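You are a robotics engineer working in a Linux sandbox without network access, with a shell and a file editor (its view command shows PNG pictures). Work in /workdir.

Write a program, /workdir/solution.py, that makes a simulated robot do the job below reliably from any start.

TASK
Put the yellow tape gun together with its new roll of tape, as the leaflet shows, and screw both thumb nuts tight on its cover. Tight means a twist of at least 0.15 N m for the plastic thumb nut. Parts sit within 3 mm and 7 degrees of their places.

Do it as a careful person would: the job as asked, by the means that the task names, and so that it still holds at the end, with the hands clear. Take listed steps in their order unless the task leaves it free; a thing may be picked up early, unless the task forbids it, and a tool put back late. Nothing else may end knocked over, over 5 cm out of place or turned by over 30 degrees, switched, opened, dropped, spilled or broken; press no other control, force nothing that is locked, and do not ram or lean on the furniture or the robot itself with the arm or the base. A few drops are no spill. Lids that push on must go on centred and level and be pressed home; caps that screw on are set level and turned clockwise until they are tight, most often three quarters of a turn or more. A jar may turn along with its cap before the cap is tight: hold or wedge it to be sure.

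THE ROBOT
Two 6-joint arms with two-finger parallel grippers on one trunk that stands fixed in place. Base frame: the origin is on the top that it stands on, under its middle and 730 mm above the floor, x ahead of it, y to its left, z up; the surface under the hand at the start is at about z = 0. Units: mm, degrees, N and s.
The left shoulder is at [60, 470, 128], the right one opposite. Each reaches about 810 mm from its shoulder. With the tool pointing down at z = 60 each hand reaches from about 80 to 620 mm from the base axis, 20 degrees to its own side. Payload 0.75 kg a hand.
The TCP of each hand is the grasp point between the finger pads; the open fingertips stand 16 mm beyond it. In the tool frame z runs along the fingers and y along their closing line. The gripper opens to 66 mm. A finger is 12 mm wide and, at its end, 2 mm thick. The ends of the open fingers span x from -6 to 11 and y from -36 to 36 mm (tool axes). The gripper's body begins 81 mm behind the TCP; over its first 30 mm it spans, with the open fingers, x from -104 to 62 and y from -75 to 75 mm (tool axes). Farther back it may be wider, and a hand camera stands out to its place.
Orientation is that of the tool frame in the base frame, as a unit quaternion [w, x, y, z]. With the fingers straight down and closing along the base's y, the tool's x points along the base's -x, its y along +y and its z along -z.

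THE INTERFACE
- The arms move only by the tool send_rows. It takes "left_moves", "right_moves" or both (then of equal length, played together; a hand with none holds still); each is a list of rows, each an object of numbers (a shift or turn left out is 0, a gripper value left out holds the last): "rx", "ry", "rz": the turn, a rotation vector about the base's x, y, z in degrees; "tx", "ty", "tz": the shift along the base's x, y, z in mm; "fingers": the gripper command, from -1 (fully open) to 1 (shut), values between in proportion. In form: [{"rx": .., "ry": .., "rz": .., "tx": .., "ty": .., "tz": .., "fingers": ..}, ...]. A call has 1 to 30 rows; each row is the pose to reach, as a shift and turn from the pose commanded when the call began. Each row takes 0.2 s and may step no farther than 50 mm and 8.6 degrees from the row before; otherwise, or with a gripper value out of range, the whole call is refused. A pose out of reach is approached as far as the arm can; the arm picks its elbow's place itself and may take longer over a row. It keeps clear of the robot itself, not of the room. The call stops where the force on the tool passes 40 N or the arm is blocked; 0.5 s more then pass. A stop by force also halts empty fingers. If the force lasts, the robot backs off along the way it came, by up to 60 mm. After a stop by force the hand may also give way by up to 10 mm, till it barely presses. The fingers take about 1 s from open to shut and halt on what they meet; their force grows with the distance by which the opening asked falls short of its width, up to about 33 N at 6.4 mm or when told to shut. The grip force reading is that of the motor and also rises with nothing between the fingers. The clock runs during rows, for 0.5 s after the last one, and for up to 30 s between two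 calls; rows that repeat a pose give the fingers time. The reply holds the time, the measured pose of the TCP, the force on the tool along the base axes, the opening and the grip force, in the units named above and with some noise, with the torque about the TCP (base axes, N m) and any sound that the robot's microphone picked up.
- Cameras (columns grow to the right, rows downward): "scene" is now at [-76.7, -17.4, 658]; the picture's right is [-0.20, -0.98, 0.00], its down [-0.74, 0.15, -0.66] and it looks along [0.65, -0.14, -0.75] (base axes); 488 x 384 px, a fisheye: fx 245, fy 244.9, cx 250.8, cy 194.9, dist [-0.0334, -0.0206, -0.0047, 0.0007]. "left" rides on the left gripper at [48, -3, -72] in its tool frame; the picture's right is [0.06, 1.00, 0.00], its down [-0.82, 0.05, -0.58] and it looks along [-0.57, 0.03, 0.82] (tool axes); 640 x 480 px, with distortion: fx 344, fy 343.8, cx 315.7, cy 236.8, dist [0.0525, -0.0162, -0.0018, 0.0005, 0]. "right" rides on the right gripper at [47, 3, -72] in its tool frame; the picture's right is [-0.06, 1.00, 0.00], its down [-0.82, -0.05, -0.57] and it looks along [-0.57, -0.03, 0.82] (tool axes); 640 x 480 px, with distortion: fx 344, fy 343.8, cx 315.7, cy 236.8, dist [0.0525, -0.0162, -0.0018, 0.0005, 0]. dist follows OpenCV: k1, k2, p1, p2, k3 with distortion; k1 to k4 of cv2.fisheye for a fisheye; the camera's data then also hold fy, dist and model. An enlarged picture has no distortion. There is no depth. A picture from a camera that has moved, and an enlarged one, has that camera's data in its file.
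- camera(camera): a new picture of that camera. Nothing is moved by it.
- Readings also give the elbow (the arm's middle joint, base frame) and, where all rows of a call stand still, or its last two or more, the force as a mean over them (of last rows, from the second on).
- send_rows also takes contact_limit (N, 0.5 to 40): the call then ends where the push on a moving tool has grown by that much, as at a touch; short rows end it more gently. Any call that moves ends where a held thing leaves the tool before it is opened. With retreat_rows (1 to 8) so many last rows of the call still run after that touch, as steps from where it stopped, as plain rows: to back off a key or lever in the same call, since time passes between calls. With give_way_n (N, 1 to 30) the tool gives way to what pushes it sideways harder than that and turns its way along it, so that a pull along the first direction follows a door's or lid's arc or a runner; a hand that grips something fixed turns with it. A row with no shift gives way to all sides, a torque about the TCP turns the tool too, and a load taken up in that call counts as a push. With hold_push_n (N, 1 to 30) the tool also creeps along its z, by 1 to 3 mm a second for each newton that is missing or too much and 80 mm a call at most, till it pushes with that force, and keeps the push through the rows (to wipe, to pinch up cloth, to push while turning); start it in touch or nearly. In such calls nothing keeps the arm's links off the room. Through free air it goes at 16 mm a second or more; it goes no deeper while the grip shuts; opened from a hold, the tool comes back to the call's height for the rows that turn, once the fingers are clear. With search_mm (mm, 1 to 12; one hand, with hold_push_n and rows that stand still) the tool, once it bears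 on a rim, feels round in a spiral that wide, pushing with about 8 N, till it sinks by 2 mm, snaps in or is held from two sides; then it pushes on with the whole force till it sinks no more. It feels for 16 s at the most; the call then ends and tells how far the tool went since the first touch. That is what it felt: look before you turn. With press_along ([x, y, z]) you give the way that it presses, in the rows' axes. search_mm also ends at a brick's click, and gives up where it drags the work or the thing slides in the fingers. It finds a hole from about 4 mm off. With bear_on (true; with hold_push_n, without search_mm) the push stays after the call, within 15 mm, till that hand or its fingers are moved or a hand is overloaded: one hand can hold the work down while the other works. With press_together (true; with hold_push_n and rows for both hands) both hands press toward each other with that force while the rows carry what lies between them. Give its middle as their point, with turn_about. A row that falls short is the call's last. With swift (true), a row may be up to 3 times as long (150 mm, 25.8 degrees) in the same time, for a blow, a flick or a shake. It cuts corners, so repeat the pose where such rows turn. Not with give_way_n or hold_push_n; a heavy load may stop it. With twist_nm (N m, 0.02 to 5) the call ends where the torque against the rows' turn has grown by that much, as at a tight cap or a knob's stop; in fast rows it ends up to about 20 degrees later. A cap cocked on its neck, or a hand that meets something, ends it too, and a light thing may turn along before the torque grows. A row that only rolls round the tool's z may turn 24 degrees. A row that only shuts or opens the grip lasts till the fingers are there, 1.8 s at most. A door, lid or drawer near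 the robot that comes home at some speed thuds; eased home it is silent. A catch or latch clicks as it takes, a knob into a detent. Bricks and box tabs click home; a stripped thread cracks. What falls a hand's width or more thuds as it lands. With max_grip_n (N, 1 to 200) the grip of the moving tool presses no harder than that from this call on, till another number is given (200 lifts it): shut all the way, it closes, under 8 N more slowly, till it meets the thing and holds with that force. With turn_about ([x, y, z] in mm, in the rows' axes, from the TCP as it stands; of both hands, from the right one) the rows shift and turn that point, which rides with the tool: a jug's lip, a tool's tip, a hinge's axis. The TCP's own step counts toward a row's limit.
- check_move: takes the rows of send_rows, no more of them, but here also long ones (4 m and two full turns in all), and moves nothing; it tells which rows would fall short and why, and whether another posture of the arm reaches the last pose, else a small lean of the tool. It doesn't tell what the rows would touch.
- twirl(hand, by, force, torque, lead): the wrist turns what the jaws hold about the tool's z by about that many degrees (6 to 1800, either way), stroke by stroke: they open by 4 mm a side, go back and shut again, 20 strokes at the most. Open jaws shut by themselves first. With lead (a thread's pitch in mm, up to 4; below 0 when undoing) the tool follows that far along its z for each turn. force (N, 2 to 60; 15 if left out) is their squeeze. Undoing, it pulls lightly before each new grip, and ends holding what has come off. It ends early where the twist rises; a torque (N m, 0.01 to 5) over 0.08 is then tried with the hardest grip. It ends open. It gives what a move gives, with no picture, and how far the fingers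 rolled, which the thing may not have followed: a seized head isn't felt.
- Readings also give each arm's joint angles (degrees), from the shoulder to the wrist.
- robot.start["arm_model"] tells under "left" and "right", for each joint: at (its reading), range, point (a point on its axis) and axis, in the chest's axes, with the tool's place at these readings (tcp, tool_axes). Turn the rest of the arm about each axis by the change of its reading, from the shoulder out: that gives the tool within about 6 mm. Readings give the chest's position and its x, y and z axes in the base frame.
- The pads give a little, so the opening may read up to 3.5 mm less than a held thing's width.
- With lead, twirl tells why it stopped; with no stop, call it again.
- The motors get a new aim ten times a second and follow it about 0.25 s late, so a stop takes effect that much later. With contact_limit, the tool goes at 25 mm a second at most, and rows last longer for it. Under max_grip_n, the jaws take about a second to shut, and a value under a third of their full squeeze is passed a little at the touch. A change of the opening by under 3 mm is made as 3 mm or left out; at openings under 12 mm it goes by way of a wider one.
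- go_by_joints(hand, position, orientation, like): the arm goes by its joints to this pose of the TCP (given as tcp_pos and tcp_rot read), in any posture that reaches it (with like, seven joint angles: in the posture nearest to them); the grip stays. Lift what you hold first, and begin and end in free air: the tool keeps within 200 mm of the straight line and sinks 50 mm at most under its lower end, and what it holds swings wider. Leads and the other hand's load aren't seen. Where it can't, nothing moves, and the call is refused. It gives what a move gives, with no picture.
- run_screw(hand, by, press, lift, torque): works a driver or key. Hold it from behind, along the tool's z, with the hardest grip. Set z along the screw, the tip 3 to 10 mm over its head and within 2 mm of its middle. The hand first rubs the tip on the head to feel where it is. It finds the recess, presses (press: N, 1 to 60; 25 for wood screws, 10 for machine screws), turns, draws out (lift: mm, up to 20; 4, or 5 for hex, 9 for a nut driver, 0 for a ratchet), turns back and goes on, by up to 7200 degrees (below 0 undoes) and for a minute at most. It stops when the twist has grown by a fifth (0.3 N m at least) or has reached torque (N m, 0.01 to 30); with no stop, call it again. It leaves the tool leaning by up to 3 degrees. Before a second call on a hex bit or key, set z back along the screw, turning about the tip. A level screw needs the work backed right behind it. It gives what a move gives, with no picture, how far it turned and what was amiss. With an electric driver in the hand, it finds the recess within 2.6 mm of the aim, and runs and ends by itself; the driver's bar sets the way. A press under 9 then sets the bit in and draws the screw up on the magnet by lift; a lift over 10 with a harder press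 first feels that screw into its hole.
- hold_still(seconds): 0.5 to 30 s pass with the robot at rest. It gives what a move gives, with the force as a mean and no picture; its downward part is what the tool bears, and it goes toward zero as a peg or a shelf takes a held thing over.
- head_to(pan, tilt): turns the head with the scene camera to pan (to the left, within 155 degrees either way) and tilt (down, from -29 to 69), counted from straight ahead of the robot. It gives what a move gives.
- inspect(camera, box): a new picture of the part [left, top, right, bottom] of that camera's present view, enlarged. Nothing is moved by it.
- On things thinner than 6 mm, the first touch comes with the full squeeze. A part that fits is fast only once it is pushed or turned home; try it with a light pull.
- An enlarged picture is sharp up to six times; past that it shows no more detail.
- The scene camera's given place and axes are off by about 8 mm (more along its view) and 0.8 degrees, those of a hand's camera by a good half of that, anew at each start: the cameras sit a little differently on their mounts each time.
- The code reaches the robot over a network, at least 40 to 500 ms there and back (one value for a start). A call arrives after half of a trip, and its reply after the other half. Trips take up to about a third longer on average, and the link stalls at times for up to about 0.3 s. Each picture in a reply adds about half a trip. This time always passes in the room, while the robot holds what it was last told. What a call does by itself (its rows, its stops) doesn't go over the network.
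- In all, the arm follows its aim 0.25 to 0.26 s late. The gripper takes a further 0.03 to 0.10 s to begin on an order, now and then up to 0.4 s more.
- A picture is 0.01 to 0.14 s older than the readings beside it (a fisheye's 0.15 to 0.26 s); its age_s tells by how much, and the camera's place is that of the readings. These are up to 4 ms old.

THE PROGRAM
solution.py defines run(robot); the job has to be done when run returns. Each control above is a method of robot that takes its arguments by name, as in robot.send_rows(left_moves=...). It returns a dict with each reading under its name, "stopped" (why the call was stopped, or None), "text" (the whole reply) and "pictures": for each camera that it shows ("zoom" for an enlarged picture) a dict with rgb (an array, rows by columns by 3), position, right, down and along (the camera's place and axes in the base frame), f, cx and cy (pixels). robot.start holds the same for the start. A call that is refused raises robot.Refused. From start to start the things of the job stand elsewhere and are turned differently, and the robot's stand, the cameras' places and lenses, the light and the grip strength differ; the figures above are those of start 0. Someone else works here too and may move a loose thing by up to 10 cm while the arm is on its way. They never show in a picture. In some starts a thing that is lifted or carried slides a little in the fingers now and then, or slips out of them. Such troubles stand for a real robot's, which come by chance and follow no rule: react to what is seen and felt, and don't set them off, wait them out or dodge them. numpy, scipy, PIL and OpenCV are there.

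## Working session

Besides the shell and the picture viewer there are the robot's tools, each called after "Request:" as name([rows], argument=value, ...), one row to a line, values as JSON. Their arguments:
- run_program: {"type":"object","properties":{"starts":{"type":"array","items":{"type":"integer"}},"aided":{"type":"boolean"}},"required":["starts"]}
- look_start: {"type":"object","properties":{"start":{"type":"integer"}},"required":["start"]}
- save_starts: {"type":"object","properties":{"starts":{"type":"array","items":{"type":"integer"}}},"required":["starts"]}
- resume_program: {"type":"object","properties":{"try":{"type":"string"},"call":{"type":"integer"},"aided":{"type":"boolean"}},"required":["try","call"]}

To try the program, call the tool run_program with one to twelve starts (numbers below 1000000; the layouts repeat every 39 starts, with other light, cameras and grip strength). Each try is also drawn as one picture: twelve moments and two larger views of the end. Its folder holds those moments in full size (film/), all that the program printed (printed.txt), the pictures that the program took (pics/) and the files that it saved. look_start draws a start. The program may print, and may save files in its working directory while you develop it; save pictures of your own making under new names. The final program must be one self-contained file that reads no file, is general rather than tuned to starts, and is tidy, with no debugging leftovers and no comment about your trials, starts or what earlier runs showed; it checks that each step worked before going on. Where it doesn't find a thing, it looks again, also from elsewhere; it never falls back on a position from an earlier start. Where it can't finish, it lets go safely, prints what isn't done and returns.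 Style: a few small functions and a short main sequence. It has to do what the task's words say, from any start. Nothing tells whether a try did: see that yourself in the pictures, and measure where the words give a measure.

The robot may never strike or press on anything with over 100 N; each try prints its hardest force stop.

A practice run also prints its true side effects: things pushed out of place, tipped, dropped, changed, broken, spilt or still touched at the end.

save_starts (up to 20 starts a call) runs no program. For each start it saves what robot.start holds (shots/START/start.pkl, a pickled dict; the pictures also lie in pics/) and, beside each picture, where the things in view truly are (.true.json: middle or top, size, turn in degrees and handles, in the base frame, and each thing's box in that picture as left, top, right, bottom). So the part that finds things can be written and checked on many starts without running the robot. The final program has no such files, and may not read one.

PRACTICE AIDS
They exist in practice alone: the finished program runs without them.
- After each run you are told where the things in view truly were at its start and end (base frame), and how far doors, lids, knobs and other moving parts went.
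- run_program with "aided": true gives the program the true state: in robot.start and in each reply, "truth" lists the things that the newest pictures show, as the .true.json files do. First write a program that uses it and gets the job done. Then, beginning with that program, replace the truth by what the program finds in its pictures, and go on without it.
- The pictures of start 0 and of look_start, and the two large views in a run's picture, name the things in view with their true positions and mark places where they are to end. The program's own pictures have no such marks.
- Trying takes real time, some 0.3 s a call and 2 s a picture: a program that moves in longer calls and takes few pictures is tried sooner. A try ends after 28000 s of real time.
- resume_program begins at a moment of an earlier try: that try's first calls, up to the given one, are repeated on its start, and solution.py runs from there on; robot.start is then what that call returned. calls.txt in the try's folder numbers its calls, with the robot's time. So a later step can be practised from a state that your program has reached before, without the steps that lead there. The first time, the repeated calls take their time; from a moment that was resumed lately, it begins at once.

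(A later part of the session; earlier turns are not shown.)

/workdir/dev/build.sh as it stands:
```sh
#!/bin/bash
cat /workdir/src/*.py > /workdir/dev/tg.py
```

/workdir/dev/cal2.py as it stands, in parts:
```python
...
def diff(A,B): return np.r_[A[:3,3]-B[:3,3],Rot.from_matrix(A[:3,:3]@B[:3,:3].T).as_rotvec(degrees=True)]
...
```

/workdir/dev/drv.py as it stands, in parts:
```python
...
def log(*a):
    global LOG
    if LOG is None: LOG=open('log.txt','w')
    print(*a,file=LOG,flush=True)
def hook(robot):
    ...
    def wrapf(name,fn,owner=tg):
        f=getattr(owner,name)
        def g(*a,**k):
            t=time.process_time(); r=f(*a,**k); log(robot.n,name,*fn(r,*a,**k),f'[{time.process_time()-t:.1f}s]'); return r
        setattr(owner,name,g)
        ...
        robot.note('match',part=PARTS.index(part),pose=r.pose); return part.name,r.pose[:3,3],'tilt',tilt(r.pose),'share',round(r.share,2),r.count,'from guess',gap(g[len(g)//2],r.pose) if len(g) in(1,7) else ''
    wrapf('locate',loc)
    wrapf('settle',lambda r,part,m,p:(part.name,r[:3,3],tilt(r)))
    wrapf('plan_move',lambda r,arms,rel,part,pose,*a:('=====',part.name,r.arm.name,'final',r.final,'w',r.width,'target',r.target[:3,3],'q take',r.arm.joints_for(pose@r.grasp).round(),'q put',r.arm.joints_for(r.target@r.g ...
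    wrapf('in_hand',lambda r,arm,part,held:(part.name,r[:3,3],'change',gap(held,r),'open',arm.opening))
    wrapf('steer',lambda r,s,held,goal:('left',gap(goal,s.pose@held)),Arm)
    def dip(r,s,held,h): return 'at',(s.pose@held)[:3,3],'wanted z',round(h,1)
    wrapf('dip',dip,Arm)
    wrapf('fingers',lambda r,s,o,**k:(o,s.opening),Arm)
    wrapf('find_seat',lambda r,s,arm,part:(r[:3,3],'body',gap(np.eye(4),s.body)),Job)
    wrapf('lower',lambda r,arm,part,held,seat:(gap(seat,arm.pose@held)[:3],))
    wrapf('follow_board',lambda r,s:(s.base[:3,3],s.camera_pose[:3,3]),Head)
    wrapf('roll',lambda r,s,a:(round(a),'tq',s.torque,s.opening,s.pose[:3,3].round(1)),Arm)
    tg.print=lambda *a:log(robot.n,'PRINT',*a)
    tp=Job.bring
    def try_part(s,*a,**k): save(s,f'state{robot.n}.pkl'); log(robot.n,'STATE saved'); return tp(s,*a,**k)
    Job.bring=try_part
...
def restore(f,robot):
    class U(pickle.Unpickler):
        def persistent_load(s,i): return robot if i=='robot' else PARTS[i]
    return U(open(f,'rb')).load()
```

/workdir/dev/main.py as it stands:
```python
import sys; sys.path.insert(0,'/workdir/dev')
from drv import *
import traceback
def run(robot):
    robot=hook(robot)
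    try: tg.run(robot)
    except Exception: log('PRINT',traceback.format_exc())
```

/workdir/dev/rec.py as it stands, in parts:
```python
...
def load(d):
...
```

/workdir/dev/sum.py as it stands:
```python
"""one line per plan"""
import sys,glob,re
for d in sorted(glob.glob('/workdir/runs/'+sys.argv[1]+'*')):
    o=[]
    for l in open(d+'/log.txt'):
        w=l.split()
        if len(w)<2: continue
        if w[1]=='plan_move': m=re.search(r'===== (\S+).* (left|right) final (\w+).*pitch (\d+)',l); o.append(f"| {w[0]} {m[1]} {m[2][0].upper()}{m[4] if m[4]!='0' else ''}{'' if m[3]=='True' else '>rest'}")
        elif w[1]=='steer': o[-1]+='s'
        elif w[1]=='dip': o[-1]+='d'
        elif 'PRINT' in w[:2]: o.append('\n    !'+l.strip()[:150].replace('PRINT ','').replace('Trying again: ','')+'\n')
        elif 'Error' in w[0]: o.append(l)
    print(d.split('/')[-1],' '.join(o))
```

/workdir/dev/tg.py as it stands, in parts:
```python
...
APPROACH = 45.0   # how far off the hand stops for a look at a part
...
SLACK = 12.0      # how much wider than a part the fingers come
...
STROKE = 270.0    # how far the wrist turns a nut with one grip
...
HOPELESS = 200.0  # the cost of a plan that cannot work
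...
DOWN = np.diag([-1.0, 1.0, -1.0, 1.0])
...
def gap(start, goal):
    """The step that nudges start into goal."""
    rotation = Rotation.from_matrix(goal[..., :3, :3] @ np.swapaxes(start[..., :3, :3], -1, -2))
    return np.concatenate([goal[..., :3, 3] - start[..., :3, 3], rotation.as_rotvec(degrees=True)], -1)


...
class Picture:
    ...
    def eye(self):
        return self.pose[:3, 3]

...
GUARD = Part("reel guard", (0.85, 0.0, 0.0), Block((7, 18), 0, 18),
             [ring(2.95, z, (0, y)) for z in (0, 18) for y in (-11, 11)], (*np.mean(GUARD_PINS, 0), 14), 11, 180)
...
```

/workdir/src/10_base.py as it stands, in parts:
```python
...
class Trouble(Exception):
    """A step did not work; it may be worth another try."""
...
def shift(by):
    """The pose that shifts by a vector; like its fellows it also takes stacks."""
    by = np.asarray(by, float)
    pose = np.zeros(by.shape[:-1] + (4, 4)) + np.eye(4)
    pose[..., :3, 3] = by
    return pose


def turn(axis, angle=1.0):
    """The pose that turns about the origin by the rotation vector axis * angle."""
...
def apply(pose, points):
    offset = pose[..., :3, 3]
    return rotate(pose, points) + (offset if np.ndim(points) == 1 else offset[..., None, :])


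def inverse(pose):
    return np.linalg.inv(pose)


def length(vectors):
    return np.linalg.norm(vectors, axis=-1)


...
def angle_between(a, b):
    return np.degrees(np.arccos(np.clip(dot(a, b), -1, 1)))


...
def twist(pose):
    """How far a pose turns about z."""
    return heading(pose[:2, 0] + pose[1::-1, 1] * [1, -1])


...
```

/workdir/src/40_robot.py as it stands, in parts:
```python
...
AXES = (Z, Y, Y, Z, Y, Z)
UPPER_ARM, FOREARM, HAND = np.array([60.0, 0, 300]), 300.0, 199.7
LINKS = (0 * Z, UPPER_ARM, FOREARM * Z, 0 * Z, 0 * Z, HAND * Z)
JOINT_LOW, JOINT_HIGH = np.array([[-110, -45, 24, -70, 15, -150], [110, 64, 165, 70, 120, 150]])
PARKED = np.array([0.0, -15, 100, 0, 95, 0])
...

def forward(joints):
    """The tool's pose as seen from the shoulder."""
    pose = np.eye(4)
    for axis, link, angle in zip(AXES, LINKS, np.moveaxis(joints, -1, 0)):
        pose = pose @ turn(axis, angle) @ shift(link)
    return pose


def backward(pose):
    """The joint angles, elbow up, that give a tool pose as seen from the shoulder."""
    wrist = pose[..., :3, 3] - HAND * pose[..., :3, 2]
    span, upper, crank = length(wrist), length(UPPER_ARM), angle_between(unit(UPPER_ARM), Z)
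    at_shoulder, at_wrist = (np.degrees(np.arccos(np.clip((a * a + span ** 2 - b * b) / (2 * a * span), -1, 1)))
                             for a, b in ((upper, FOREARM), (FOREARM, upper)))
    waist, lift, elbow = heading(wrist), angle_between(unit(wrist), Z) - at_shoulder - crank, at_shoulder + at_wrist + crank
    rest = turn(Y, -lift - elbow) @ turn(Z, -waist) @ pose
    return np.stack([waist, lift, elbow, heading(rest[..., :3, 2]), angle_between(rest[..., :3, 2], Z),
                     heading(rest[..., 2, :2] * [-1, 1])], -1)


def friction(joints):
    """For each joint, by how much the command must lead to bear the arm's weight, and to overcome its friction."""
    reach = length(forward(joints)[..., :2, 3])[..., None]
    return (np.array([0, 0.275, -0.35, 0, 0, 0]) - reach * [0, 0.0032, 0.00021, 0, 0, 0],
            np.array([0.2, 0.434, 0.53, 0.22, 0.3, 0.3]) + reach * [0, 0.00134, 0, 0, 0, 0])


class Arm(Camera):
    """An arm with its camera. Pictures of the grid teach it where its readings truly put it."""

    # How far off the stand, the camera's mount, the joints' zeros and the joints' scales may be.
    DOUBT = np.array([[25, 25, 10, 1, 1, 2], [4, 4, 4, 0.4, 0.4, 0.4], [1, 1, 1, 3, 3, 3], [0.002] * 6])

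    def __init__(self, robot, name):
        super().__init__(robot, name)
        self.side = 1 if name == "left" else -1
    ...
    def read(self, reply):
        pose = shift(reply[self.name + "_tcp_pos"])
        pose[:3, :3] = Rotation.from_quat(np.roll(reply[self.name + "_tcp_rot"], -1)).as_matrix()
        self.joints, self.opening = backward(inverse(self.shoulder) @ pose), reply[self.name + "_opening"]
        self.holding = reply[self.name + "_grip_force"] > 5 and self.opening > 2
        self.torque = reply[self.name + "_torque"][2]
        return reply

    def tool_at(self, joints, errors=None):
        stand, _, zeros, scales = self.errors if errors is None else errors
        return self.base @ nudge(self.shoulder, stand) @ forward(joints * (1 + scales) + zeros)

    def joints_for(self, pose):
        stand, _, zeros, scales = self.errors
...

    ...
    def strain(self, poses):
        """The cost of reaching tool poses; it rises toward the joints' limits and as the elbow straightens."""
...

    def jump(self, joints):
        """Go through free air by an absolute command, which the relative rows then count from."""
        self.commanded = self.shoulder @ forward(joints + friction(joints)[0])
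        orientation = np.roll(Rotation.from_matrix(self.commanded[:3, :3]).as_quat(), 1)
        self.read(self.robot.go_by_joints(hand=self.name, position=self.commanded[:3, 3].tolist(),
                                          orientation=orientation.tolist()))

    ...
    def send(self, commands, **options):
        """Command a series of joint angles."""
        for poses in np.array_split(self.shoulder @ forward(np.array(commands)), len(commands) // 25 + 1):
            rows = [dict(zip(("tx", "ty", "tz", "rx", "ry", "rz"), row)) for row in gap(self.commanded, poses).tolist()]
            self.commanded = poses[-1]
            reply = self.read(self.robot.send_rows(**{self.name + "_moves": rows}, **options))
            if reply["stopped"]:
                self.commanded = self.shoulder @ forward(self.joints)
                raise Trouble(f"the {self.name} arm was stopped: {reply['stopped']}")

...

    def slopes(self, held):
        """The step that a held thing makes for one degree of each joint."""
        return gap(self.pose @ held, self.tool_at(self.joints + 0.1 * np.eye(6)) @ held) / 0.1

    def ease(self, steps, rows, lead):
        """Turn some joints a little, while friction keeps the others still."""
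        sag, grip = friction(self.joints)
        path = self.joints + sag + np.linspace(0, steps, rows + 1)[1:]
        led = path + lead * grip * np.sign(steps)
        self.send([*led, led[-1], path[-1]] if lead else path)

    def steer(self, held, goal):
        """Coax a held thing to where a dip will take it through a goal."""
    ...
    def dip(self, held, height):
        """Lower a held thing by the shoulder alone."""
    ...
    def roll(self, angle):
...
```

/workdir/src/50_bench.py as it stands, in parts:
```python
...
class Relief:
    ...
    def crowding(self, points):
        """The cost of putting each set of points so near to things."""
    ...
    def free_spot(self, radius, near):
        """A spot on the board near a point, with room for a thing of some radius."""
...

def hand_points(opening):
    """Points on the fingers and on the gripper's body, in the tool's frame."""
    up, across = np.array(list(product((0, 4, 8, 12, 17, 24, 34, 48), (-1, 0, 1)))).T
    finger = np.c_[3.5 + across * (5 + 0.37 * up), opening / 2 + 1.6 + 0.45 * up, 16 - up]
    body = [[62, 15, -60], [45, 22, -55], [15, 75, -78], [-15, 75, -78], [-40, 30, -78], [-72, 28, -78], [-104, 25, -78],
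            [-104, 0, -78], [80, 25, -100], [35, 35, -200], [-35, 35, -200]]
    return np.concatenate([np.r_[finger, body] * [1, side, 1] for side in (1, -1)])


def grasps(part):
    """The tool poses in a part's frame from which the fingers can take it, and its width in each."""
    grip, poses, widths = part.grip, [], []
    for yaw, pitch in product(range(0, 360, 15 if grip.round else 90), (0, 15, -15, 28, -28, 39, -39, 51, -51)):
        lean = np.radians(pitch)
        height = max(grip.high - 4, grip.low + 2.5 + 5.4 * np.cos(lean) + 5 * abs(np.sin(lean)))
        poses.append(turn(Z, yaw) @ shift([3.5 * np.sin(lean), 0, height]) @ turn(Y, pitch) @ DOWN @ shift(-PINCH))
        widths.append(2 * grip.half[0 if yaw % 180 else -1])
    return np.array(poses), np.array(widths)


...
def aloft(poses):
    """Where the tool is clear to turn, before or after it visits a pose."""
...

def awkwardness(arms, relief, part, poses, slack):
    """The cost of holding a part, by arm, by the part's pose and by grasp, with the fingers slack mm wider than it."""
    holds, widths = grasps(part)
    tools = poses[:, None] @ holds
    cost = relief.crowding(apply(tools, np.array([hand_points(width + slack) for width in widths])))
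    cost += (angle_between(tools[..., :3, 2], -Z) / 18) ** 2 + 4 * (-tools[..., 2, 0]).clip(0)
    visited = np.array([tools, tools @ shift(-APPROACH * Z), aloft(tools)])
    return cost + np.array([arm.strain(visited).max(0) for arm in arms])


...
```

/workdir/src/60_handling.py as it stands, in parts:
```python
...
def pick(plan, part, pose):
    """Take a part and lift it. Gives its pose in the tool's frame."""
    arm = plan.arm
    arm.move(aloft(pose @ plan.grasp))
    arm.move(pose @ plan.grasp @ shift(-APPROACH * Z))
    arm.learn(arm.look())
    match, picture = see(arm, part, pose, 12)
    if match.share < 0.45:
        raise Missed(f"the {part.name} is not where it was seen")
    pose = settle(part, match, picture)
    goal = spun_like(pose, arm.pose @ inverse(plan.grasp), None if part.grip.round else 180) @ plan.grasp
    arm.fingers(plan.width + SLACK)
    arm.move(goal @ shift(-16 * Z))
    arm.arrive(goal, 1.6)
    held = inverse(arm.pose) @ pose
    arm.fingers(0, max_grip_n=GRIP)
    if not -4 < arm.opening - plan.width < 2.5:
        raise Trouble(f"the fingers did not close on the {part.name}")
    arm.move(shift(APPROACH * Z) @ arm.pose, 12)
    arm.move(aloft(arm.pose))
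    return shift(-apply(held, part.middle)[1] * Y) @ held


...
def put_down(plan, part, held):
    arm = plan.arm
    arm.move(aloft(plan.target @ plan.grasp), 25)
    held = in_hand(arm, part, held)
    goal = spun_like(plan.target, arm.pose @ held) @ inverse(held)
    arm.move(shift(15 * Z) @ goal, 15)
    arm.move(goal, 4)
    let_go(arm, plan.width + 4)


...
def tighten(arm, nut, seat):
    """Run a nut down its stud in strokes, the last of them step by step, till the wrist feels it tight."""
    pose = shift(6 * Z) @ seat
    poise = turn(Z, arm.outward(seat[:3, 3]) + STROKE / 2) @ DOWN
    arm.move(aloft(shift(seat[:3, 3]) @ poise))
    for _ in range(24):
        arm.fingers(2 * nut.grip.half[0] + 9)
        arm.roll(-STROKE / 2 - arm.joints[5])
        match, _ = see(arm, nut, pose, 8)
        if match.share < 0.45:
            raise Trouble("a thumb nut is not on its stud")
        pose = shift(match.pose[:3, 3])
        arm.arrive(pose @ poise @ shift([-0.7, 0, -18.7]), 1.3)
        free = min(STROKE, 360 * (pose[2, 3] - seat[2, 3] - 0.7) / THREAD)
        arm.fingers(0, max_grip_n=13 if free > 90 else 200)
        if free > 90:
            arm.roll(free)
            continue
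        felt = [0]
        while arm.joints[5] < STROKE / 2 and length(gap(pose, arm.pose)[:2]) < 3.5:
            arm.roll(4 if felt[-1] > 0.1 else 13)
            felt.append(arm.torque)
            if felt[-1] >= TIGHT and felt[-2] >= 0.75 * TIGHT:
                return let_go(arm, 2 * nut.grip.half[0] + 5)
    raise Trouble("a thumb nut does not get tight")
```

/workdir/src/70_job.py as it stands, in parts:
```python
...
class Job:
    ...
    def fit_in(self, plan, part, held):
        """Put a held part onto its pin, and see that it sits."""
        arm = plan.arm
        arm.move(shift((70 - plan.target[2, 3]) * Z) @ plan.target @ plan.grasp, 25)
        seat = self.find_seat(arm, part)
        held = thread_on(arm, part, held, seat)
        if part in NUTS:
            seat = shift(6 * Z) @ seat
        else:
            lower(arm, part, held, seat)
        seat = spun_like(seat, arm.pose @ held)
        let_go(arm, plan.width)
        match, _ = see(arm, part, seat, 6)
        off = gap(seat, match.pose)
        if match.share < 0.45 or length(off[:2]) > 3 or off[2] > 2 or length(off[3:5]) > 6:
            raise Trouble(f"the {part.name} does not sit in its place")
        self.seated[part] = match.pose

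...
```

```bash
cd /workdir; python3 - <<'E'
import re
def sub(f,a,b):
    s=open(f).read(); assert s.count(a)==1,(f,a,s.count(a)); open(f,'w').write(s.replace(a,b))
def between(f,a,b,new):
    s=open(f).read(); i=s.index(a); j=s.index(b,i) if b else len(s); open(f,'w').write(s[:i]+new+s[j:])
open('dev/ed.py','w').write('''def sub(f,a,b):
    f='/workdir/'+f; s=open(f).read(); assert s.count(a)==1,(f,a,s.count(a)); open(f,'w').write(s.replace(a,b))
def between(f,a,b,new):
    f='/workdir/'+f; s=open(f).read(); i=s.index(a); j=s.index(b,i+1) if b else len(s); open(f,'w').write(s[:i]+new+s[j:])
''')
R='src/40_robot.py'
between(R,'def forward(joints):','def backward','''def forward(joints, links=LINKS):
    """The tool's pose as seen from the shoulder."""
    pose = np.eye(4)
    for axis, link, angle in zip(AXES, links, np.moveaxis(joints, -1, 0)):
        pose = pose @ turn(axis, angle) @ shift(link)
    return pose


''')
sub(R,'LINKS = (0 * Z, UPPER_ARM, FOREARM * Z, 0 * Z, 0 * Z, HAND * Z)\n','LINKS = np.array([0 * Z, UPPER_ARM, FOREARM * Z, 0 * Z, 0 * Z, HAND * Z])\nLOADS, SOFTNESS = np.array([[0, 0.203, 0.149, 0, 0, 0.04], [0, 1, 0.48, 3, 1.5, 0]])\n')
between(R,'def friction(joints):','class Arm','''def friction(joints):
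    """For each joint, by how much the command must lead to bear the arm's weight, and to overcome its friction."""
    energy = forward(joints[..., None, :] + np.eye(7, 6), LOADS[:, None] * LINKS)[..., 2, 3]
    sag = SOFTNESS * (energy[..., :6] - energy[..., 6:])
    return sag, np.array([0.2, 0.5, 0.53, 0.23, 0.3, 0.27]) + abs(sag) * [0, 0.45, 0, 0, 0, 0]


''')
between(R,'    def jump(self, joints):','    def slopes','''    def order(self, control, **arguments):
        try:
            return self.read(control(**arguments))
        except self.robot.Refused as refusal:
            raise Trouble(f"the {self.name} arm refused a move: {refusal}") from refusal

    def jump(self, joints):
        """Go through free air by an absolute command, which the relative rows then count from."""
        pose = self.shoulder @ forward(joints + friction(joints)[0])
        self.order(self.robot.go_by_joints, hand=self.name, position=pose[:3, 3].tolist(),
                   orientation=np.roll(Rotation.from_matrix(pose[:3, :3]).as_quat(), 1).tolist(),
                   like=np.insert(joints, 2, 0).tolist())
        self.commanded = pose

    def park(self):
        self.jump(PARKED)

    def rest(self):
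        """Shed the errors that the relative rows have piled up in the command."""
        with suppress(Trouble):
            self.jump(self.joints)

    def rows(self, path):
        steps = gap(self.commanded, self.shoulder @ forward(path)).tolist()
        return {self.name + "_moves": [dict(zip(("tx", "ty", "tz", "rx", "ry", "rz"), step)) for step in steps]}

    def reaches(self, poses):
        """Whether the arm can visit some poses without meeting the robot's body."""
        joints = self.joints_for(poses)
        path = np.r_[np.linspace(self.joints, joints[0], 8), joints]
        return "fall short" not in self.robot.check_move(**self.rows(path + friction(path)[0]))["text"]

    def send(self, path):
        """Command a series of joint angles."""
        for piece in np.array_split(np.array(path), (len(path) + 29) // 30):
            reply = self.order(self.robot.send_rows, **self.rows(piece))
            halted = reply["stopped"] or "out of reach" in reply["text"]
            self.commanded = self.shoulder @ forward(self.joints if halted else piece[-1])
            if halted:
                raise Trouble(f"the {self.name} arm halted: {reply['stopped'] or 'out of reach'}")

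    def routes(self, goal, count):
        """Joint paths that take the tool straight to a pose: spinning it either way, or as suits the wrist."""
        start, done = self.pose, np.linspace(0, 1, count + 1)
        done = done * done * (3 - 2 * done)
        places = start[:3, 3] + done[:, None] * gap(start, goal)[:3]

        def through_places(poses):
            return self.joints_for(shift(places - poses[:, :3, 3]) @ poses)

        spin = twist(goal @ inverse(start))
        tilts = turn(gap(start, turn(Z, -spin) @ goal)[3:], done) @ start
        paths = [through_places(turn(Z, angle * done) @ tilts) for angle in (spin, spin - np.copysign(360, spin))]
        path = self.joints + done[:, None] * (self.joints_for(goal) - self.joints)
        for _ in range(6):
            path[:, :3] = (path + through_places(self.tool_at(path)))[:, :3] / 2
        return np.array([*paths, through_places(self.tool_at(path))])

    def move(self, goal, pace=40.0):
        """Move the tool at no more than pace mm a row, leading each joint by its friction."""
        routes = self.routes(goal, 20)
        beyond = abs(routes - routes.clip(JOINT_LOW - 5, JOINT_HIGH + 5)).max((1, 2))
        best = (beyond + abs(np.diff(routes, axis=1)).max((1, 2)).clip(30)).argmin()
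        steps = gap(forward(routes[best, :-1]), forward(routes[best, 1:]))
        path = self.routes(goal, int(20 * max(*length(steps[:, :3]) / pace, *length(steps[:, 3:]) / 7.5)) + 2)[best]
        sag, grip = friction(path)
        commands = path + sag + grip * np.sign(np.gradient(path, axis=0)) * (np.ptp(path, axis=0) > 0.03)
        self.send([*commands, commands[-1], commands[-1], path[-1] + sag[-1]])

    def travel(self, goal, pace=40.0):
        self.move(goal, pace)
        self.rest()

    def arrive(self, goal, tolerance):
        """Move gently to a pose, and correct what is left till the tool is there."""
        self.move(goal, 6)
        for _ in range(4):
            off = gap(self.pose, goal)[:3]
            if not tolerance < length(off) < 7:
                break
            if abs(off[2]) > 0.8 * tolerance:
                self.dip(np.eye(4), goal[2, 3])
            self.steer(np.eye(4), goal)
        if length(gap(self.pose, goal)[:3]) > 2.5 * tolerance:
            raise Trouble(f"something is in the way of the {self.name} hand")

''')
sub(R,'''        path = self.joints + sag + np.linspace(0, steps, rows + 1)[1:]
        led = path + lead * grip * np.sign(steps)
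        self.send([*led, led[-1], path[-1]] if lead else path)
''','''        path = self.joints + sag + np.linspace(0, steps, rows + 1)
        led = path[1:] + lead * grip * np.sign(steps)
        self.send([*led, led[-1], path[-1]] if lead else path)
''')
sub(R,'''        self.read(self.robot.send_rows(**{self.name + "_moves": rows}, **options))

    def outward''','''        self.order(self.robot.send_rows, **{self.name + "_moves": rows}, **options)

    def outward''')
B='src/50_bench.py'
between(B,'def hand_points','def grasps','''def hand_points(opening):
    """Points on the fingers and on the gripper's body, in the tool's frame."""
    up, across = np.array(list(product((0, 4, 8, 12, 17, 24, 34, 48), (-1, 0, 1)))).T
    finger = np.c_[3.5 + across * (5 + 0.37 * up), opening / 2 + 1.6 + 0.45 * up, 16 - up]
    body = [[62, 15, -60], [45, 22, -55], [80, 25, -100], [15, 75, -78], [-15, 75, -78], [35, 35, -200],
            [-35, 35, -200], *product((-50, -70, -90, -107), (8, 26), [-75]), *product([-107], (8, 26), (-95, -115))]
    return np.concatenate([np.r_[finger, body] * [1, side, 1] for side in (1, -1)])


''')
between(B,'def awkwardness',None,'''def way_in(tools):
    """The poses through which the tool comes to others."""
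    return np.array([aloft(tools), tools @ shift(-APPROACH * Z), tools])


def awkwardness(arms, relief, part, poses, slack):
    """The cost of holding a part, by arm, by the part's pose and by grasp, with the fingers slack mm wider than it."""
    holds, widths = grasps(part)
    tools = poses[:, None] @ holds
    cost = relief.crowding(apply(tools, np.array([hand_points(width + slack) for width in widths])))
    cost += (angle_between(tools[..., :3, 2], -Z) / 18) ** 2 + 4 * (-tools[..., 2, 0]).clip(0)
    return cost + np.array([arm.strain(way_in(tools)).max(0) for arm in arms])


@dataclass
class Plan:
    arm: Arm
    grasp: np.ndarray   # the tool's pose in the part's frame
    width: float
    target: np.ndarray  # the part's pose at the end
    final: bool         # whether that is its seat


def plan_move(arms, relief, part, pose, seat, whim):
    """Choose how to take a part to its seat, or else to a spot from which that is easier. whim varies the choice."""
    holds, widths = grasps(part)
    spins = turn(Z, np.arange(0, 360, 15))
    seats = seat @ spins[::1 if part.grip.round else 12 if part is GUARD else 24]
    handy = apply(arms[0].base, np.array([[230, 0, 0], [280, 200, 0], [280, -200, 0]]))
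    rests = np.concatenate([shift(relief.free_spot(part.radius, near)) @ spins for near in handy])
    take = awkwardness(arms, relief, part, pose[None], SLACK)
    take += np.random.default_rng(whim).uniform(0, 2 * whim, take.shape)
    put, rest = 1.5 * awkwardness(arms, relief, part, seats, 4), awkwardness(arms, relief, part, rests, SLACK)
    onward = (rest + put.min(1, keepdims=True)).min((0, 2), keepdims=True).clip(0, HOPELESS / 3)
    costs, targets = take + np.concatenate([put, rest + onward + 8], 1), np.r_[seats, rests]
    while costs.min() < HOPELESS:
        arm, target, grasp = np.unravel_index(costs.argmin(), costs.shape)
        if not arms[arm].reaches(way_in(pose @ holds[grasp])):
            costs[arm, :, grasp] = HOPELESS
        elif not arms[arm].reaches(way_in(targets[target] @ holds[grasp])):
            costs[arm, target, grasp] = HOPELESS
        else:
            return Plan(arms[arm], holds[grasp], widths[grasp], targets[target], target < len(seats))
    raise Trouble(f"no hand can take the {part.name} where it lies")


''')
H='src/60_handling.py'
sub(H,'    arm.move(aloft(pose @ plan.grasp))\n','    arm.travel(aloft(pose @ plan.grasp))\n')
sub(H,'    arm.move(aloft(plan.target @ plan.grasp), 25)','    arm.travel(aloft(plan.target @ plan.grasp), 25)')
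sub(H,'arm.arrive(goal, 1.6)','arm.arrive(goal, 1.8)')
sub(H,'''        arm.roll(-STROKE / 2 - arm.joints[5])
''','''        arm.roll(-STROKE / 2 - arm.joints[5])
        arm.rest()
''')
sub('src/70_job.py','        arm.move(shift((70 - plan','        arm.travel(shift((70 - plan')
sub('dev/drv.py',"    wrapf('fingers'","    wrapf('arrive',lambda r,s,goal,tol:(gap(goal,s.pose),),Arm)\n    od=Arm.order\n    def order(s,c,**k):\n        try: return od(s,c,**k)\n        except Trouble as t: log(robot.n,'REFUSED',t); raise\n    Arm.order=order\n    wrapf('reaches',lambda r,s,p:(s.name,r),Arm)\n    wrapf('fingers'")
E
bash dev/build.sh; cat > dev/troute.py <<'E'
import sys; sys.path.insert(0,'/workdir/dev')
from drv import *
job=restore('/workdir/runs/021_start10/state45.pkl',None)
rng=np.random.default_rng(0); arm=job.arms[1]
def rnd():
    while True:
        P=shift([rng.uniform(-130,70),rng.uniform(-400,200),105])@turn(turn(Z,rng.uniform(0,360))[:3,0],rng.choice([0,0,15,28,39,51]))@turn(Z,rng.uniform(0,360))@DOWN
        if arm.strain(P)<20: return P
cnt=np.zeros(3); worst=[]
for i in range(600):
    a,b=rnd(),rnd(); arm.joints=arm.joints_for(a); arm.commanded=arm.shoulder@forward(arm.joints+friction(arm.joints)[0])
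    out=[]; arm.send=lambda p:out.append(np.array(p)); arm.move(b,25); p=out[0]
    routes=arm.routes(b,20); beyond=abs(routes-routes.clip(JOINT_LOW-5,JOINT_HIGH+5)).max((1,2)); best=(beyond+abs(np.diff(routes,axis=1)).max((1,2)).clip(30)).argmin(); cnt[best]+=1
    T=arm.tool_at(p); st=gap(T[:-1],T[1:]); tilt=angle_between(T[:,:3,2],-Z)
    worst.append([beyond[best],length(st[:,:3]).max(),length(st[:,3:]).max(),tilt.max()-max(tilt[0],tilt[-1]),abs(np.diff(p,axis=0)).max(),len(p),best])
w=np.array(worst); print(cnt); print(np.percentile(w,[50,90,99,100],axis=0))
E
python3 dev/troute.py
```

```text
[475.  98.  27.]
[[ 0.   15.72  7.04  0.    6.29 29.5   0.  ]
 [ 0.   23.99  7.43  0.59 10.8  50.    1.  ]
 [ 0.   25.64  7.96  1.56 15.47 65.01  2.  ]
 [ 0.   27.25  8.08  4.45 20.52 73.    2.  ]]
```

```bash
cd /workdir; cp dev/main.py solution.py; python3 - <<'E'
import sys,glob; sys.path.insert(0,'dev')
from tg import *
from rec import load
np.set_printoptions(precision=2,suppress=True,linewidth=200)
for q in ([50,33,79,0,68,0],[0,-15,146,0,49,0],[60,45,60,0,75,0]):
    q=np.array(q,float); r=length(forward(q)[:2,3]); print(friction(q),0.275-r*.0032,-.35-r*.00021,.434+r*.00134)
for d in sorted(glob.glob('runs/0*')):
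    try: L=load(d)
    except Exception: continue
    for e in L:
        if e[1]=='send_rows':
            h='left' if 'left_moves' in e[2] else 'right'
            if 'max_grip_n' in e[2]: g=(e[3]['clock'],e[3][h+'_tcp_pos'])
            if e[3]['stopped'] and 'left the tool' in e[3]['stopped']: print(d,e[0],g,e[3]['clock'],e[3][h+'_tcp_pos'],e[3].get('sound'))
E
```

```text
(array([ 0.  , -1.48, -0.35,  0.  ,  0.  ,  0.  ]), array([0.2 , 1.17, 0.53, 0.23, 0.3 , 0.27])) -1.2989747230440631 -0.45329209119976666 1.0931019152747015
(array([ 0.  , -0.52, -0.28,  0.  ,  0.  ,  0.  ]), array([0.2 , 0.74, 0.53, 0.23, 0.3 , 0.27])) -0.3865126723629424 -0.3934117691238181 0.7110084315519821
(array([ 0.  , -1.66, -0.36,  0.  ,  0.  ,  0.  ]), array([0.2 , 1.25, 0.53, 0.23, 0.3 , 0.27])) -1.4668758051644089 -0.4643105997139143 1.1634104934125962
runs/015_start9 359 (586.8, [409.9, 134.6, 29.0]) 601.6 [382.1, -41.7, 88.5] None
runs/019_start9 195 (336.4, [381.3, -148.4, 58.9]) 339.8 [379.3, -154.9, 59.4] None
runs/021_start10 234 (332.2, [439.5, -476.4, 30.0]) 334.8 [439.9, -476.7, 72.4] None
```

Request:
run_program(starts=[10,22,0,5])

```text
start 10: the program ran to its end; ended at 647 s after 571 calls; force stops 0; side effects: none; picture: runs/023_start10/film.png
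truly, at the start (base frame, mm): large reel gear middle [195.0, -259.0, 22.0], turned 175.0 degrees; idler gear middle [227.0, -355.0, 22.0], turned -47.0 degrees; small winding gear middle [358.0, -477.0, 22.0], turned 93.0 degrees; adhesive tape roll middle [438.0, -473.0, 17.0], turned 146.0 degrees; guide roller middle [245.0, -166.0, 21.0], turned 117.0 degrees; nose roller middle [166.0, 23.0, 10.0], turned 90.0 degrees; reel guard middle [166.0, -89.0, 7.0], turned 109.0 degrees; tape gun cover middle [395.0, 117.0, 19.0], turned 118.0 degrees; plastic thumb nut middle [110.0, 71.0, 5.0], turned 5.0 degrees; plastic thumb nut middle [265.0, 165.0, 16.0], turned 169.0 degrees; wooden stamp middle [290.0, 570.0, 11.0], turned -82.0 degrees; box leaflet middle [519.0, 730.0, 133.0], turned -90.0 degrees; tape gun body middle [386.0, -192.0, 30.0], turned -90.0 degrees; grey project board middle [345.0, -180.0, 13.0], turned -90.0 degrees; tape gun leaflet middle [610.0, -180.0, 133.0], turned -90.0 degrees
truly, at the end (base frame, mm): large reel gear middle [380.0, -196.0, 26.0], turned 163.0 degrees; idler gear middle [361.0, -157.0, 26.0], turned 132.0 degrees; small winding gear middle [384.0, -134.0, 26.0], turned -15.0 degrees; adhesive tape roll middle [379.0, -196.0, 27.0], turned 8.0 degrees; take-up spool middle [385.0, -134.0, 28.0], turned 18.0 degrees; nose roller middle [166.0, 23.0, 10.0], turned 90.0 degrees; reel guard middle [166.0, -89.0, 7.0], turned 109.0 degrees; tape gun cover middle [395.0, 117.0, 19.0], turned 118.0 degrees; plastic thumb nut middle [110.0, 71.0, 5.0], turned 5.0 degrees; plastic thumb nut middle [265.0, 165.0, 16.0], turned 169.0 degrees; wooden stamp middle [290.0, 570.0, 11.0], turned -82.0 degrees; tape gun body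 middle [385.0, -193.0, 30.0], turned -90.0 degrees; box leaflet middle [519.0, 730.0, 133.0], turned -90.0 degrees; grey project board middle [345.0, -180.0, 13.0], turned -90.0 degrees; white tray middle [230.0, -780.0, 14.0], turned -90.0 degrees; tape gun leaflet middle [610.0, -180.0, 133.0], turned -90.0 degrees

start 22: the program ran to its end; ended at 674 s after 637 calls; force stops 0; side effects: none; picture: runs/023_start22/film.png
truly, at the start (base frame, mm): large reel gear middle [213.0, -512.0, 22.0], turned -98.0 degrees; idler gear middle [284.0, -517.0, 22.0], turned -92.0 degrees; small winding gear middle [348.0, -447.0, 22.0], turned -174.0 degrees; adhesive tape roll middle [494.0, -489.0, 17.0], turned -9.0 degrees; take-up spool middle [509.0, -401.0, 13.0], turned -158.0 degrees; nose roller middle [234.0, -256.0, 21.0], turned 125.0 degrees; reel guard middle [258.0, 12.0, 20.0], turned 69.0 degrees; tape gun cover middle [391.0, 140.0, 19.0], turned -90.0 degrees; plastic thumb nut middle [125.0, -142.0, 5.0], turned 175.0 degrees; plastic thumb nut middle [68.0, 133.0, 5.0], turned -148.0 degrees; wooden stamp middle [290.0, 620.0, 11.0], turned -82.0 degrees; tape gun body middle [386.0, -142.0, 30.0], turned -90.0 degrees; box leaflet middle [519.0, 780.0, 133.0], turned -90.0 degrees; white tray middle [230.0, -730.0, 14.0], turned -90.0 degrees; grey project board middle [345.0, -130.0, 13.0], turned -90.0 degrees; tape gun leaflet middle [615.0, -127.0, 133.0], turned -90.0 degrees
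truly, at the end (base frame, mm): idler gear middle [361.0, -107.0, 26.0], turned -77.0 degrees; adhesive tape roll middle [380.0, -146.0, 27.0], turned -142.0 degrees; tape gun cover middle [391.0, -110.0, 55.0], turned -87.0 degrees; plastic thumb nut middle [125.0, -142.0, 5.0], turned 175.0 degrees; plastic thumb nut middle [68.0, 133.0, 5.0], turned -148.0 degrees; wooden stamp middle [290.0, 620.0, 11.0], turned -82.0 degrees; white tray middle [230.0, -730.0, 14.0], turned -90.0 degrees; tape gun body middle [385.0, -143.0, 30.0], turned -90.0 degrees; box leaflet middle [519.0, 780.0, 133.0], turned -90.0 degrees; grey project board middle [345.0, -130.0, 13.0], turned -90.0 degrees

start 0: the program ran to its end; ended at 1466 s after 1160 calls; force stops 0; side effects: none; picture: runs/023_start0/film.png
truly, at the start (base frame, mm): large reel gear middle [232.0, -475.0, 20.0], turned -119.0 degrees; idler gear middle [160.0, -243.0, 11.0], turned -3.0 degrees; small winding gear middle [340.0, -467.0, 22.0], turned 64.0 degrees; adhesive tape roll middle [314.0, -373.0, 17.0], turned -20.0 degrees; take-up spool middle [465.0, -400.0, 18.0], turned 125.0 degrees; nose roller middle [285.0, -75.0, 21.0], turned 110.0 degrees; reel guard middle [166.0, -55.0, 9.0], turned -102.0 degrees; tape gun cover middle [440.0, 252.0, 19.0], turned 147.0 degrees; plastic thumb nut middle [281.0, 89.0, 16.0], turned 127.0 degrees; plastic thumb nut middle [232.0, 96.0, 16.0], turned -38.0 degrees; grey project board middle [345.0, -80.0, 13.0], turned -90.0 degrees; tape gun body middle [386.0, -92.0, 30.0], turned -90.0 degrees; tape gun leaflet middle [610.0, -80.0, 133.0], turned -90.0 degrees; white tray middle [230.0, -680.0, 14.0], turned -90.0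 degrees
truly, at the end (base frame, mm): idler gear middle [362.0, -55.0, 26.0], turned -78.0 degrees; adhesive tape roll middle [380.0, -94.0, 27.0], turned -169.0 degrees; nose roller middle [346.0, 43.0, 25.0], turned -4.0 degrees; reel guard middle [427.0, -75.0, 23.0], turned -90.0 degrees; tape gun cover middle [386.0, -49.0, 45.0], turned -90.0 degrees; plastic thumb nut middle [380.0, -94.0, 45.0], turned -56.0 degrees; plastic thumb nut middle [374.0, 10.0, 45.0], turned 92.0 degrees; wooden stamp middle [290.0, 670.0, 11.0], turned -82.0 degrees; white tray middle [230.0, -680.0, 14.0], turned -90.0 degrees; paint pot middle [60.0, -690.0, 24.0], turned -90.0 degrees; tape gun body middle [386.0, -91.0, 30.0], turned -90.0 degrees; box leaflet middle [518.0, 830.0, 133.0], turned -90.0 degrees

start 5: the program ran to its end; ended at 1430 s after 977 calls; force stops 0; side effects: none; picture: runs/023_start5/film.png
truly, at the start (base frame, mm): large reel gear middle [258.0, -134.0, 22.0], turned -43.0 degrees; idler gear middle [151.0, -248.0, 11.0], turned -164.0 degrees; small winding gear middle [328.0, -418.0, 22.0], turned -146.0 degrees; adhesive tape roll middle [516.0, -318.0, 13.0], turned 117.0 degrees; take-up spool middle [457.0, -412.0, 18.0], turned -144.0 degrees; nose roller middle [246.0, -26.0, 21.0], turned 113.0 degrees; reel guard middle [174.0, -108.0, 7.0], turned 113.0 degrees; tape gun cover middle [391.0, 240.0, 19.0], turned -90.0 degrees; plastic thumb nut middle [77.0, 115.0, 5.0], turned 141.0 degrees; plastic thumb nut middle [193.0, -22.0, 16.0], turned 124.0 degrees; wooden stamp middle [290.0, 720.0, 11.0], turned -82.0 degrees; tape gun body middle [386.0, -42.0, 30.0], turned -90.0 degrees; box leaflet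 middle [519.0, 880.0, 133.0], turned -90.0 degrees; grey project board middle [345.0, -30.0, 13.0], turned -90.0 degrees
truly, at the end (base frame, mm): idler gear middle [362.0, -5.0, 26.0], turned -139.0 degrees; adhesive tape roll middle [380.0, -44.0, 27.0], turned 41.0 degrees; nose roller middle [347.0, 92.0, 25.0], turned 82.0 degrees; reel guard middle [428.0, -27.0, 23.0], turned -90.0 degrees; tape gun cover middle [386.0, 1.0, 45.0], turned -90.0 degrees; plastic thumb nut middle [375.0, 60.0, 45.0], turned 61.0 degrees; white tray middle [230.0, -630.0, 14.0], turned -90.0 degrees; wooden stamp middle [290.0, 720.0, 11.0], turned -82.0 degrees; paint pot middle [60.0, -640.0, 24.0], turned -90.0 degrees
```

```bash
cd /workdir; python3 dev/sum.py 023; grep -h "PRINT\|REFUSED" runs/023_*/log.txt | cut -c1-220 | head -50
```

```text
023_start0 | 65 large Rsd | 112 idler Rssd | 195 small Rsd | 298 take-up R 
    !305 the take-up spool is not where it was seen.
 | 331 take-up Rsd | 372 tape Rsd | 414 nose L15dsdsds 
    !432 the fingers did not close on the nose roller.
 | 447 nose L15 
    !454 the nose roller is not where it was seen.
 | 473 nose L15 
    !480 the nose roller is not where it was seen.
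 | 517 nose R15sd | 594 guide Rsd | 636 reel R28sd | 684 cover L>rest | 716 cover L28sd | 752 thumb R15sddsddsddsddsddsdd | 863 thumb L15sddsddsdsdsdsdsssdsdsdsdsdsdssdsdsdsdsdsdsdsdssdsdsdsdsds 
    !1134 something is in the way of the left hand.
sds 
    !1158 The tape gun is put together and both thumb nuts are tight.

023_start10 | 64 large Rsd | 111 idler Rssd | 157 small Rsd | 205 take-up Rsd | 247 tape Rdssd | 297 nose L51>rest 
    !304 the nose roller is not where it was seen.
 | 321 nose L51>rest 
    !328 the nose roller is not where it was seen.
 | 346 nose R39>rest 
    !353 the nose roller is not where it was seen.
 | 373 nose R39>rest 
    !380 the nose roller is not where it was seen.
 | 396 nose L51>rest 
    !403 the nose roller is not where it was seen.
 | 421 nose R39>rest 
    !428 the nose roller is not where it was seen.
 | 448 nose R39>rest 
    !455 the nose roller is not where it was seen.
 | 473 nose R39>rest 
    !480 the nose roller is not where it was seen.
 | 494 nose R51>rest 
    !502 the nose roller is not where it was seen.
 | 518 nose R39>rest 
    !525 the nose roller is not where it was seen.
 | 541 nose R39>rest 
    !548 the nose roller is not where it was seen.
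 | 564 nose R39>rest 
    !571 the nose roller is not where it was seen.
 
    !571 Stopped: too many tries with the nose roller. Not done: fit the nose roller, fit the guide roller, fit the reel guard, fit the cover, fit th

023_start22 | 65 large Rssd | 110 idler Rsd | 153 small Rsd | 198 take-up R39sd | 241 tape Rssd | 329 nose Rsdd | 372 guide R15sdd | 411 reel R28sd | 450 cover L28sd 
    !483 the cover does not sit in its place.
 
    !497 the cover is not in sight.
 
    !511 the cover is not in sight.
 
    !525 the cover is not in sight.
 
    !539 the cover is not in sight.
 
    !553 the cover is not in sight.
 
    !567 the cover is not in sight.
 
    !581 the cover is not in sight.
 
    !595 the cover is not in sight.
 
    !609 the cover is not in sight.
 
    !623 the cover is not in sight.
 
    !637 the cover is not in sight.
 
    !637 Stopped: too many tries with the cover. Not done: fit the cover, fit the thumb nut, fit the thumb nut, tighten the thumb nut, tighten the th

023_start5 | 87 large Rsd | 135 idler R15sd | 222 small R15sd | 307 take-up R15sd | 350 tape R28dssd | 399 nose Lsd | 440 guide R15sdd | 488 reel R51>restds | 524 reel R28sd | 562 cover L15 
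    !569 the cover is not where it was seen.
 | 581 cover L15 
    !588 the cover is not where it was seen.
 | 601 cover L15 
    !608 the cover is not where it was seen.
 | 621 cover L15 
    !628 the cover is not where it was seen.
 | 643 cover L15sd | 680 thumb Rsdd | 716 thumb Lsddsdsdsdsdsdsdsdsdsdsdss 
    !977 The tape gun is put together and both thumb nuts are tight.

305 PRINT Trying again: the take-up spool is not where it was seen.
432 PRINT Trying again: the fingers did not close on the nose roller.
454 PRINT Trying again: the nose roller is not where it was seen.
480 PRINT Trying again: the nose roller is not where it was seen.
729 REFUSED the left arm refused a move: it found no way there; nothing moved
876 REFUSED the left arm refused a move: it found no way there; nothing moved
1134 PRINT Trying again: something is in the way of the left hand.
1158 PRINT The tape gun is put together and both thumb nuts are tight.
304 PRINT Trying again: the nose roller is not where it was seen.
328 PRINT Trying again: the nose roller is not where it was seen.
353 PRINT Trying again: the nose roller is not where it was seen.
380 PRINT Trying again: the nose roller is not where it was seen.
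403 PRINT Trying again: the nose roller is not where it was seen.
428 PRINT Trying again: the nose roller is not where it was seen.
455 PRINT Trying again: the nose roller is not where it was seen.
480 PRINT Trying again: the nose roller is not where it was seen.
502 PRINT Trying again: the nose roller is not where it was seen.
525 PRINT Trying again: the nose roller is not where it was seen.
548 PRINT Trying again: the nose roller is not where it was seen.
571 PRINT Trying again: the nose roller is not where it was seen.
571 PRINT Stopped: too many tries with the nose roller. Not done: fit the nose roller, fit the guide roller, fit the reel guard, fit the cover, fit the thumb nut, fit the thumb nut, tighten the thumb nut, tighten the thu
483 PRINT Trying again: the cover does not sit in its place.
497 PRINT Trying again: the cover is not in sight.
511 PRINT Trying again: the cover is not in sight.
525 PRINT Trying again: the cover is not in sight.
539 PRINT Trying again: the cover is not in sight.
553 PRINT Trying again: the cover is not in sight.
567 PRINT Trying again: the cover is not in sight.
581 PRINT Trying again: the cover is not in sight.
595 PRINT Trying again: the cover is not in sight.
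609 PRINT Trying again: the cover is not in sight.
623 PRINT Trying again: the cover is not in sight.
637 PRINT Trying again: the cover is not in sight.
637 PRINT Stopped: too many tries with the cover. Not done: fit the cover, fit the thumb nut, fit the thumb nut, tighten the thumb nut, tighten the thumb nut
569 PRINT Trying again: the cover is not where it was seen.
588 PRINT Trying again: the cover is not where it was seen.
608 PRINT Trying again: the cover is not where it was seen.
628 PRINT Trying again: the cover is not where it was seen.
977 PRINT The tape gun is put together and both thumb nuts are tight.
```

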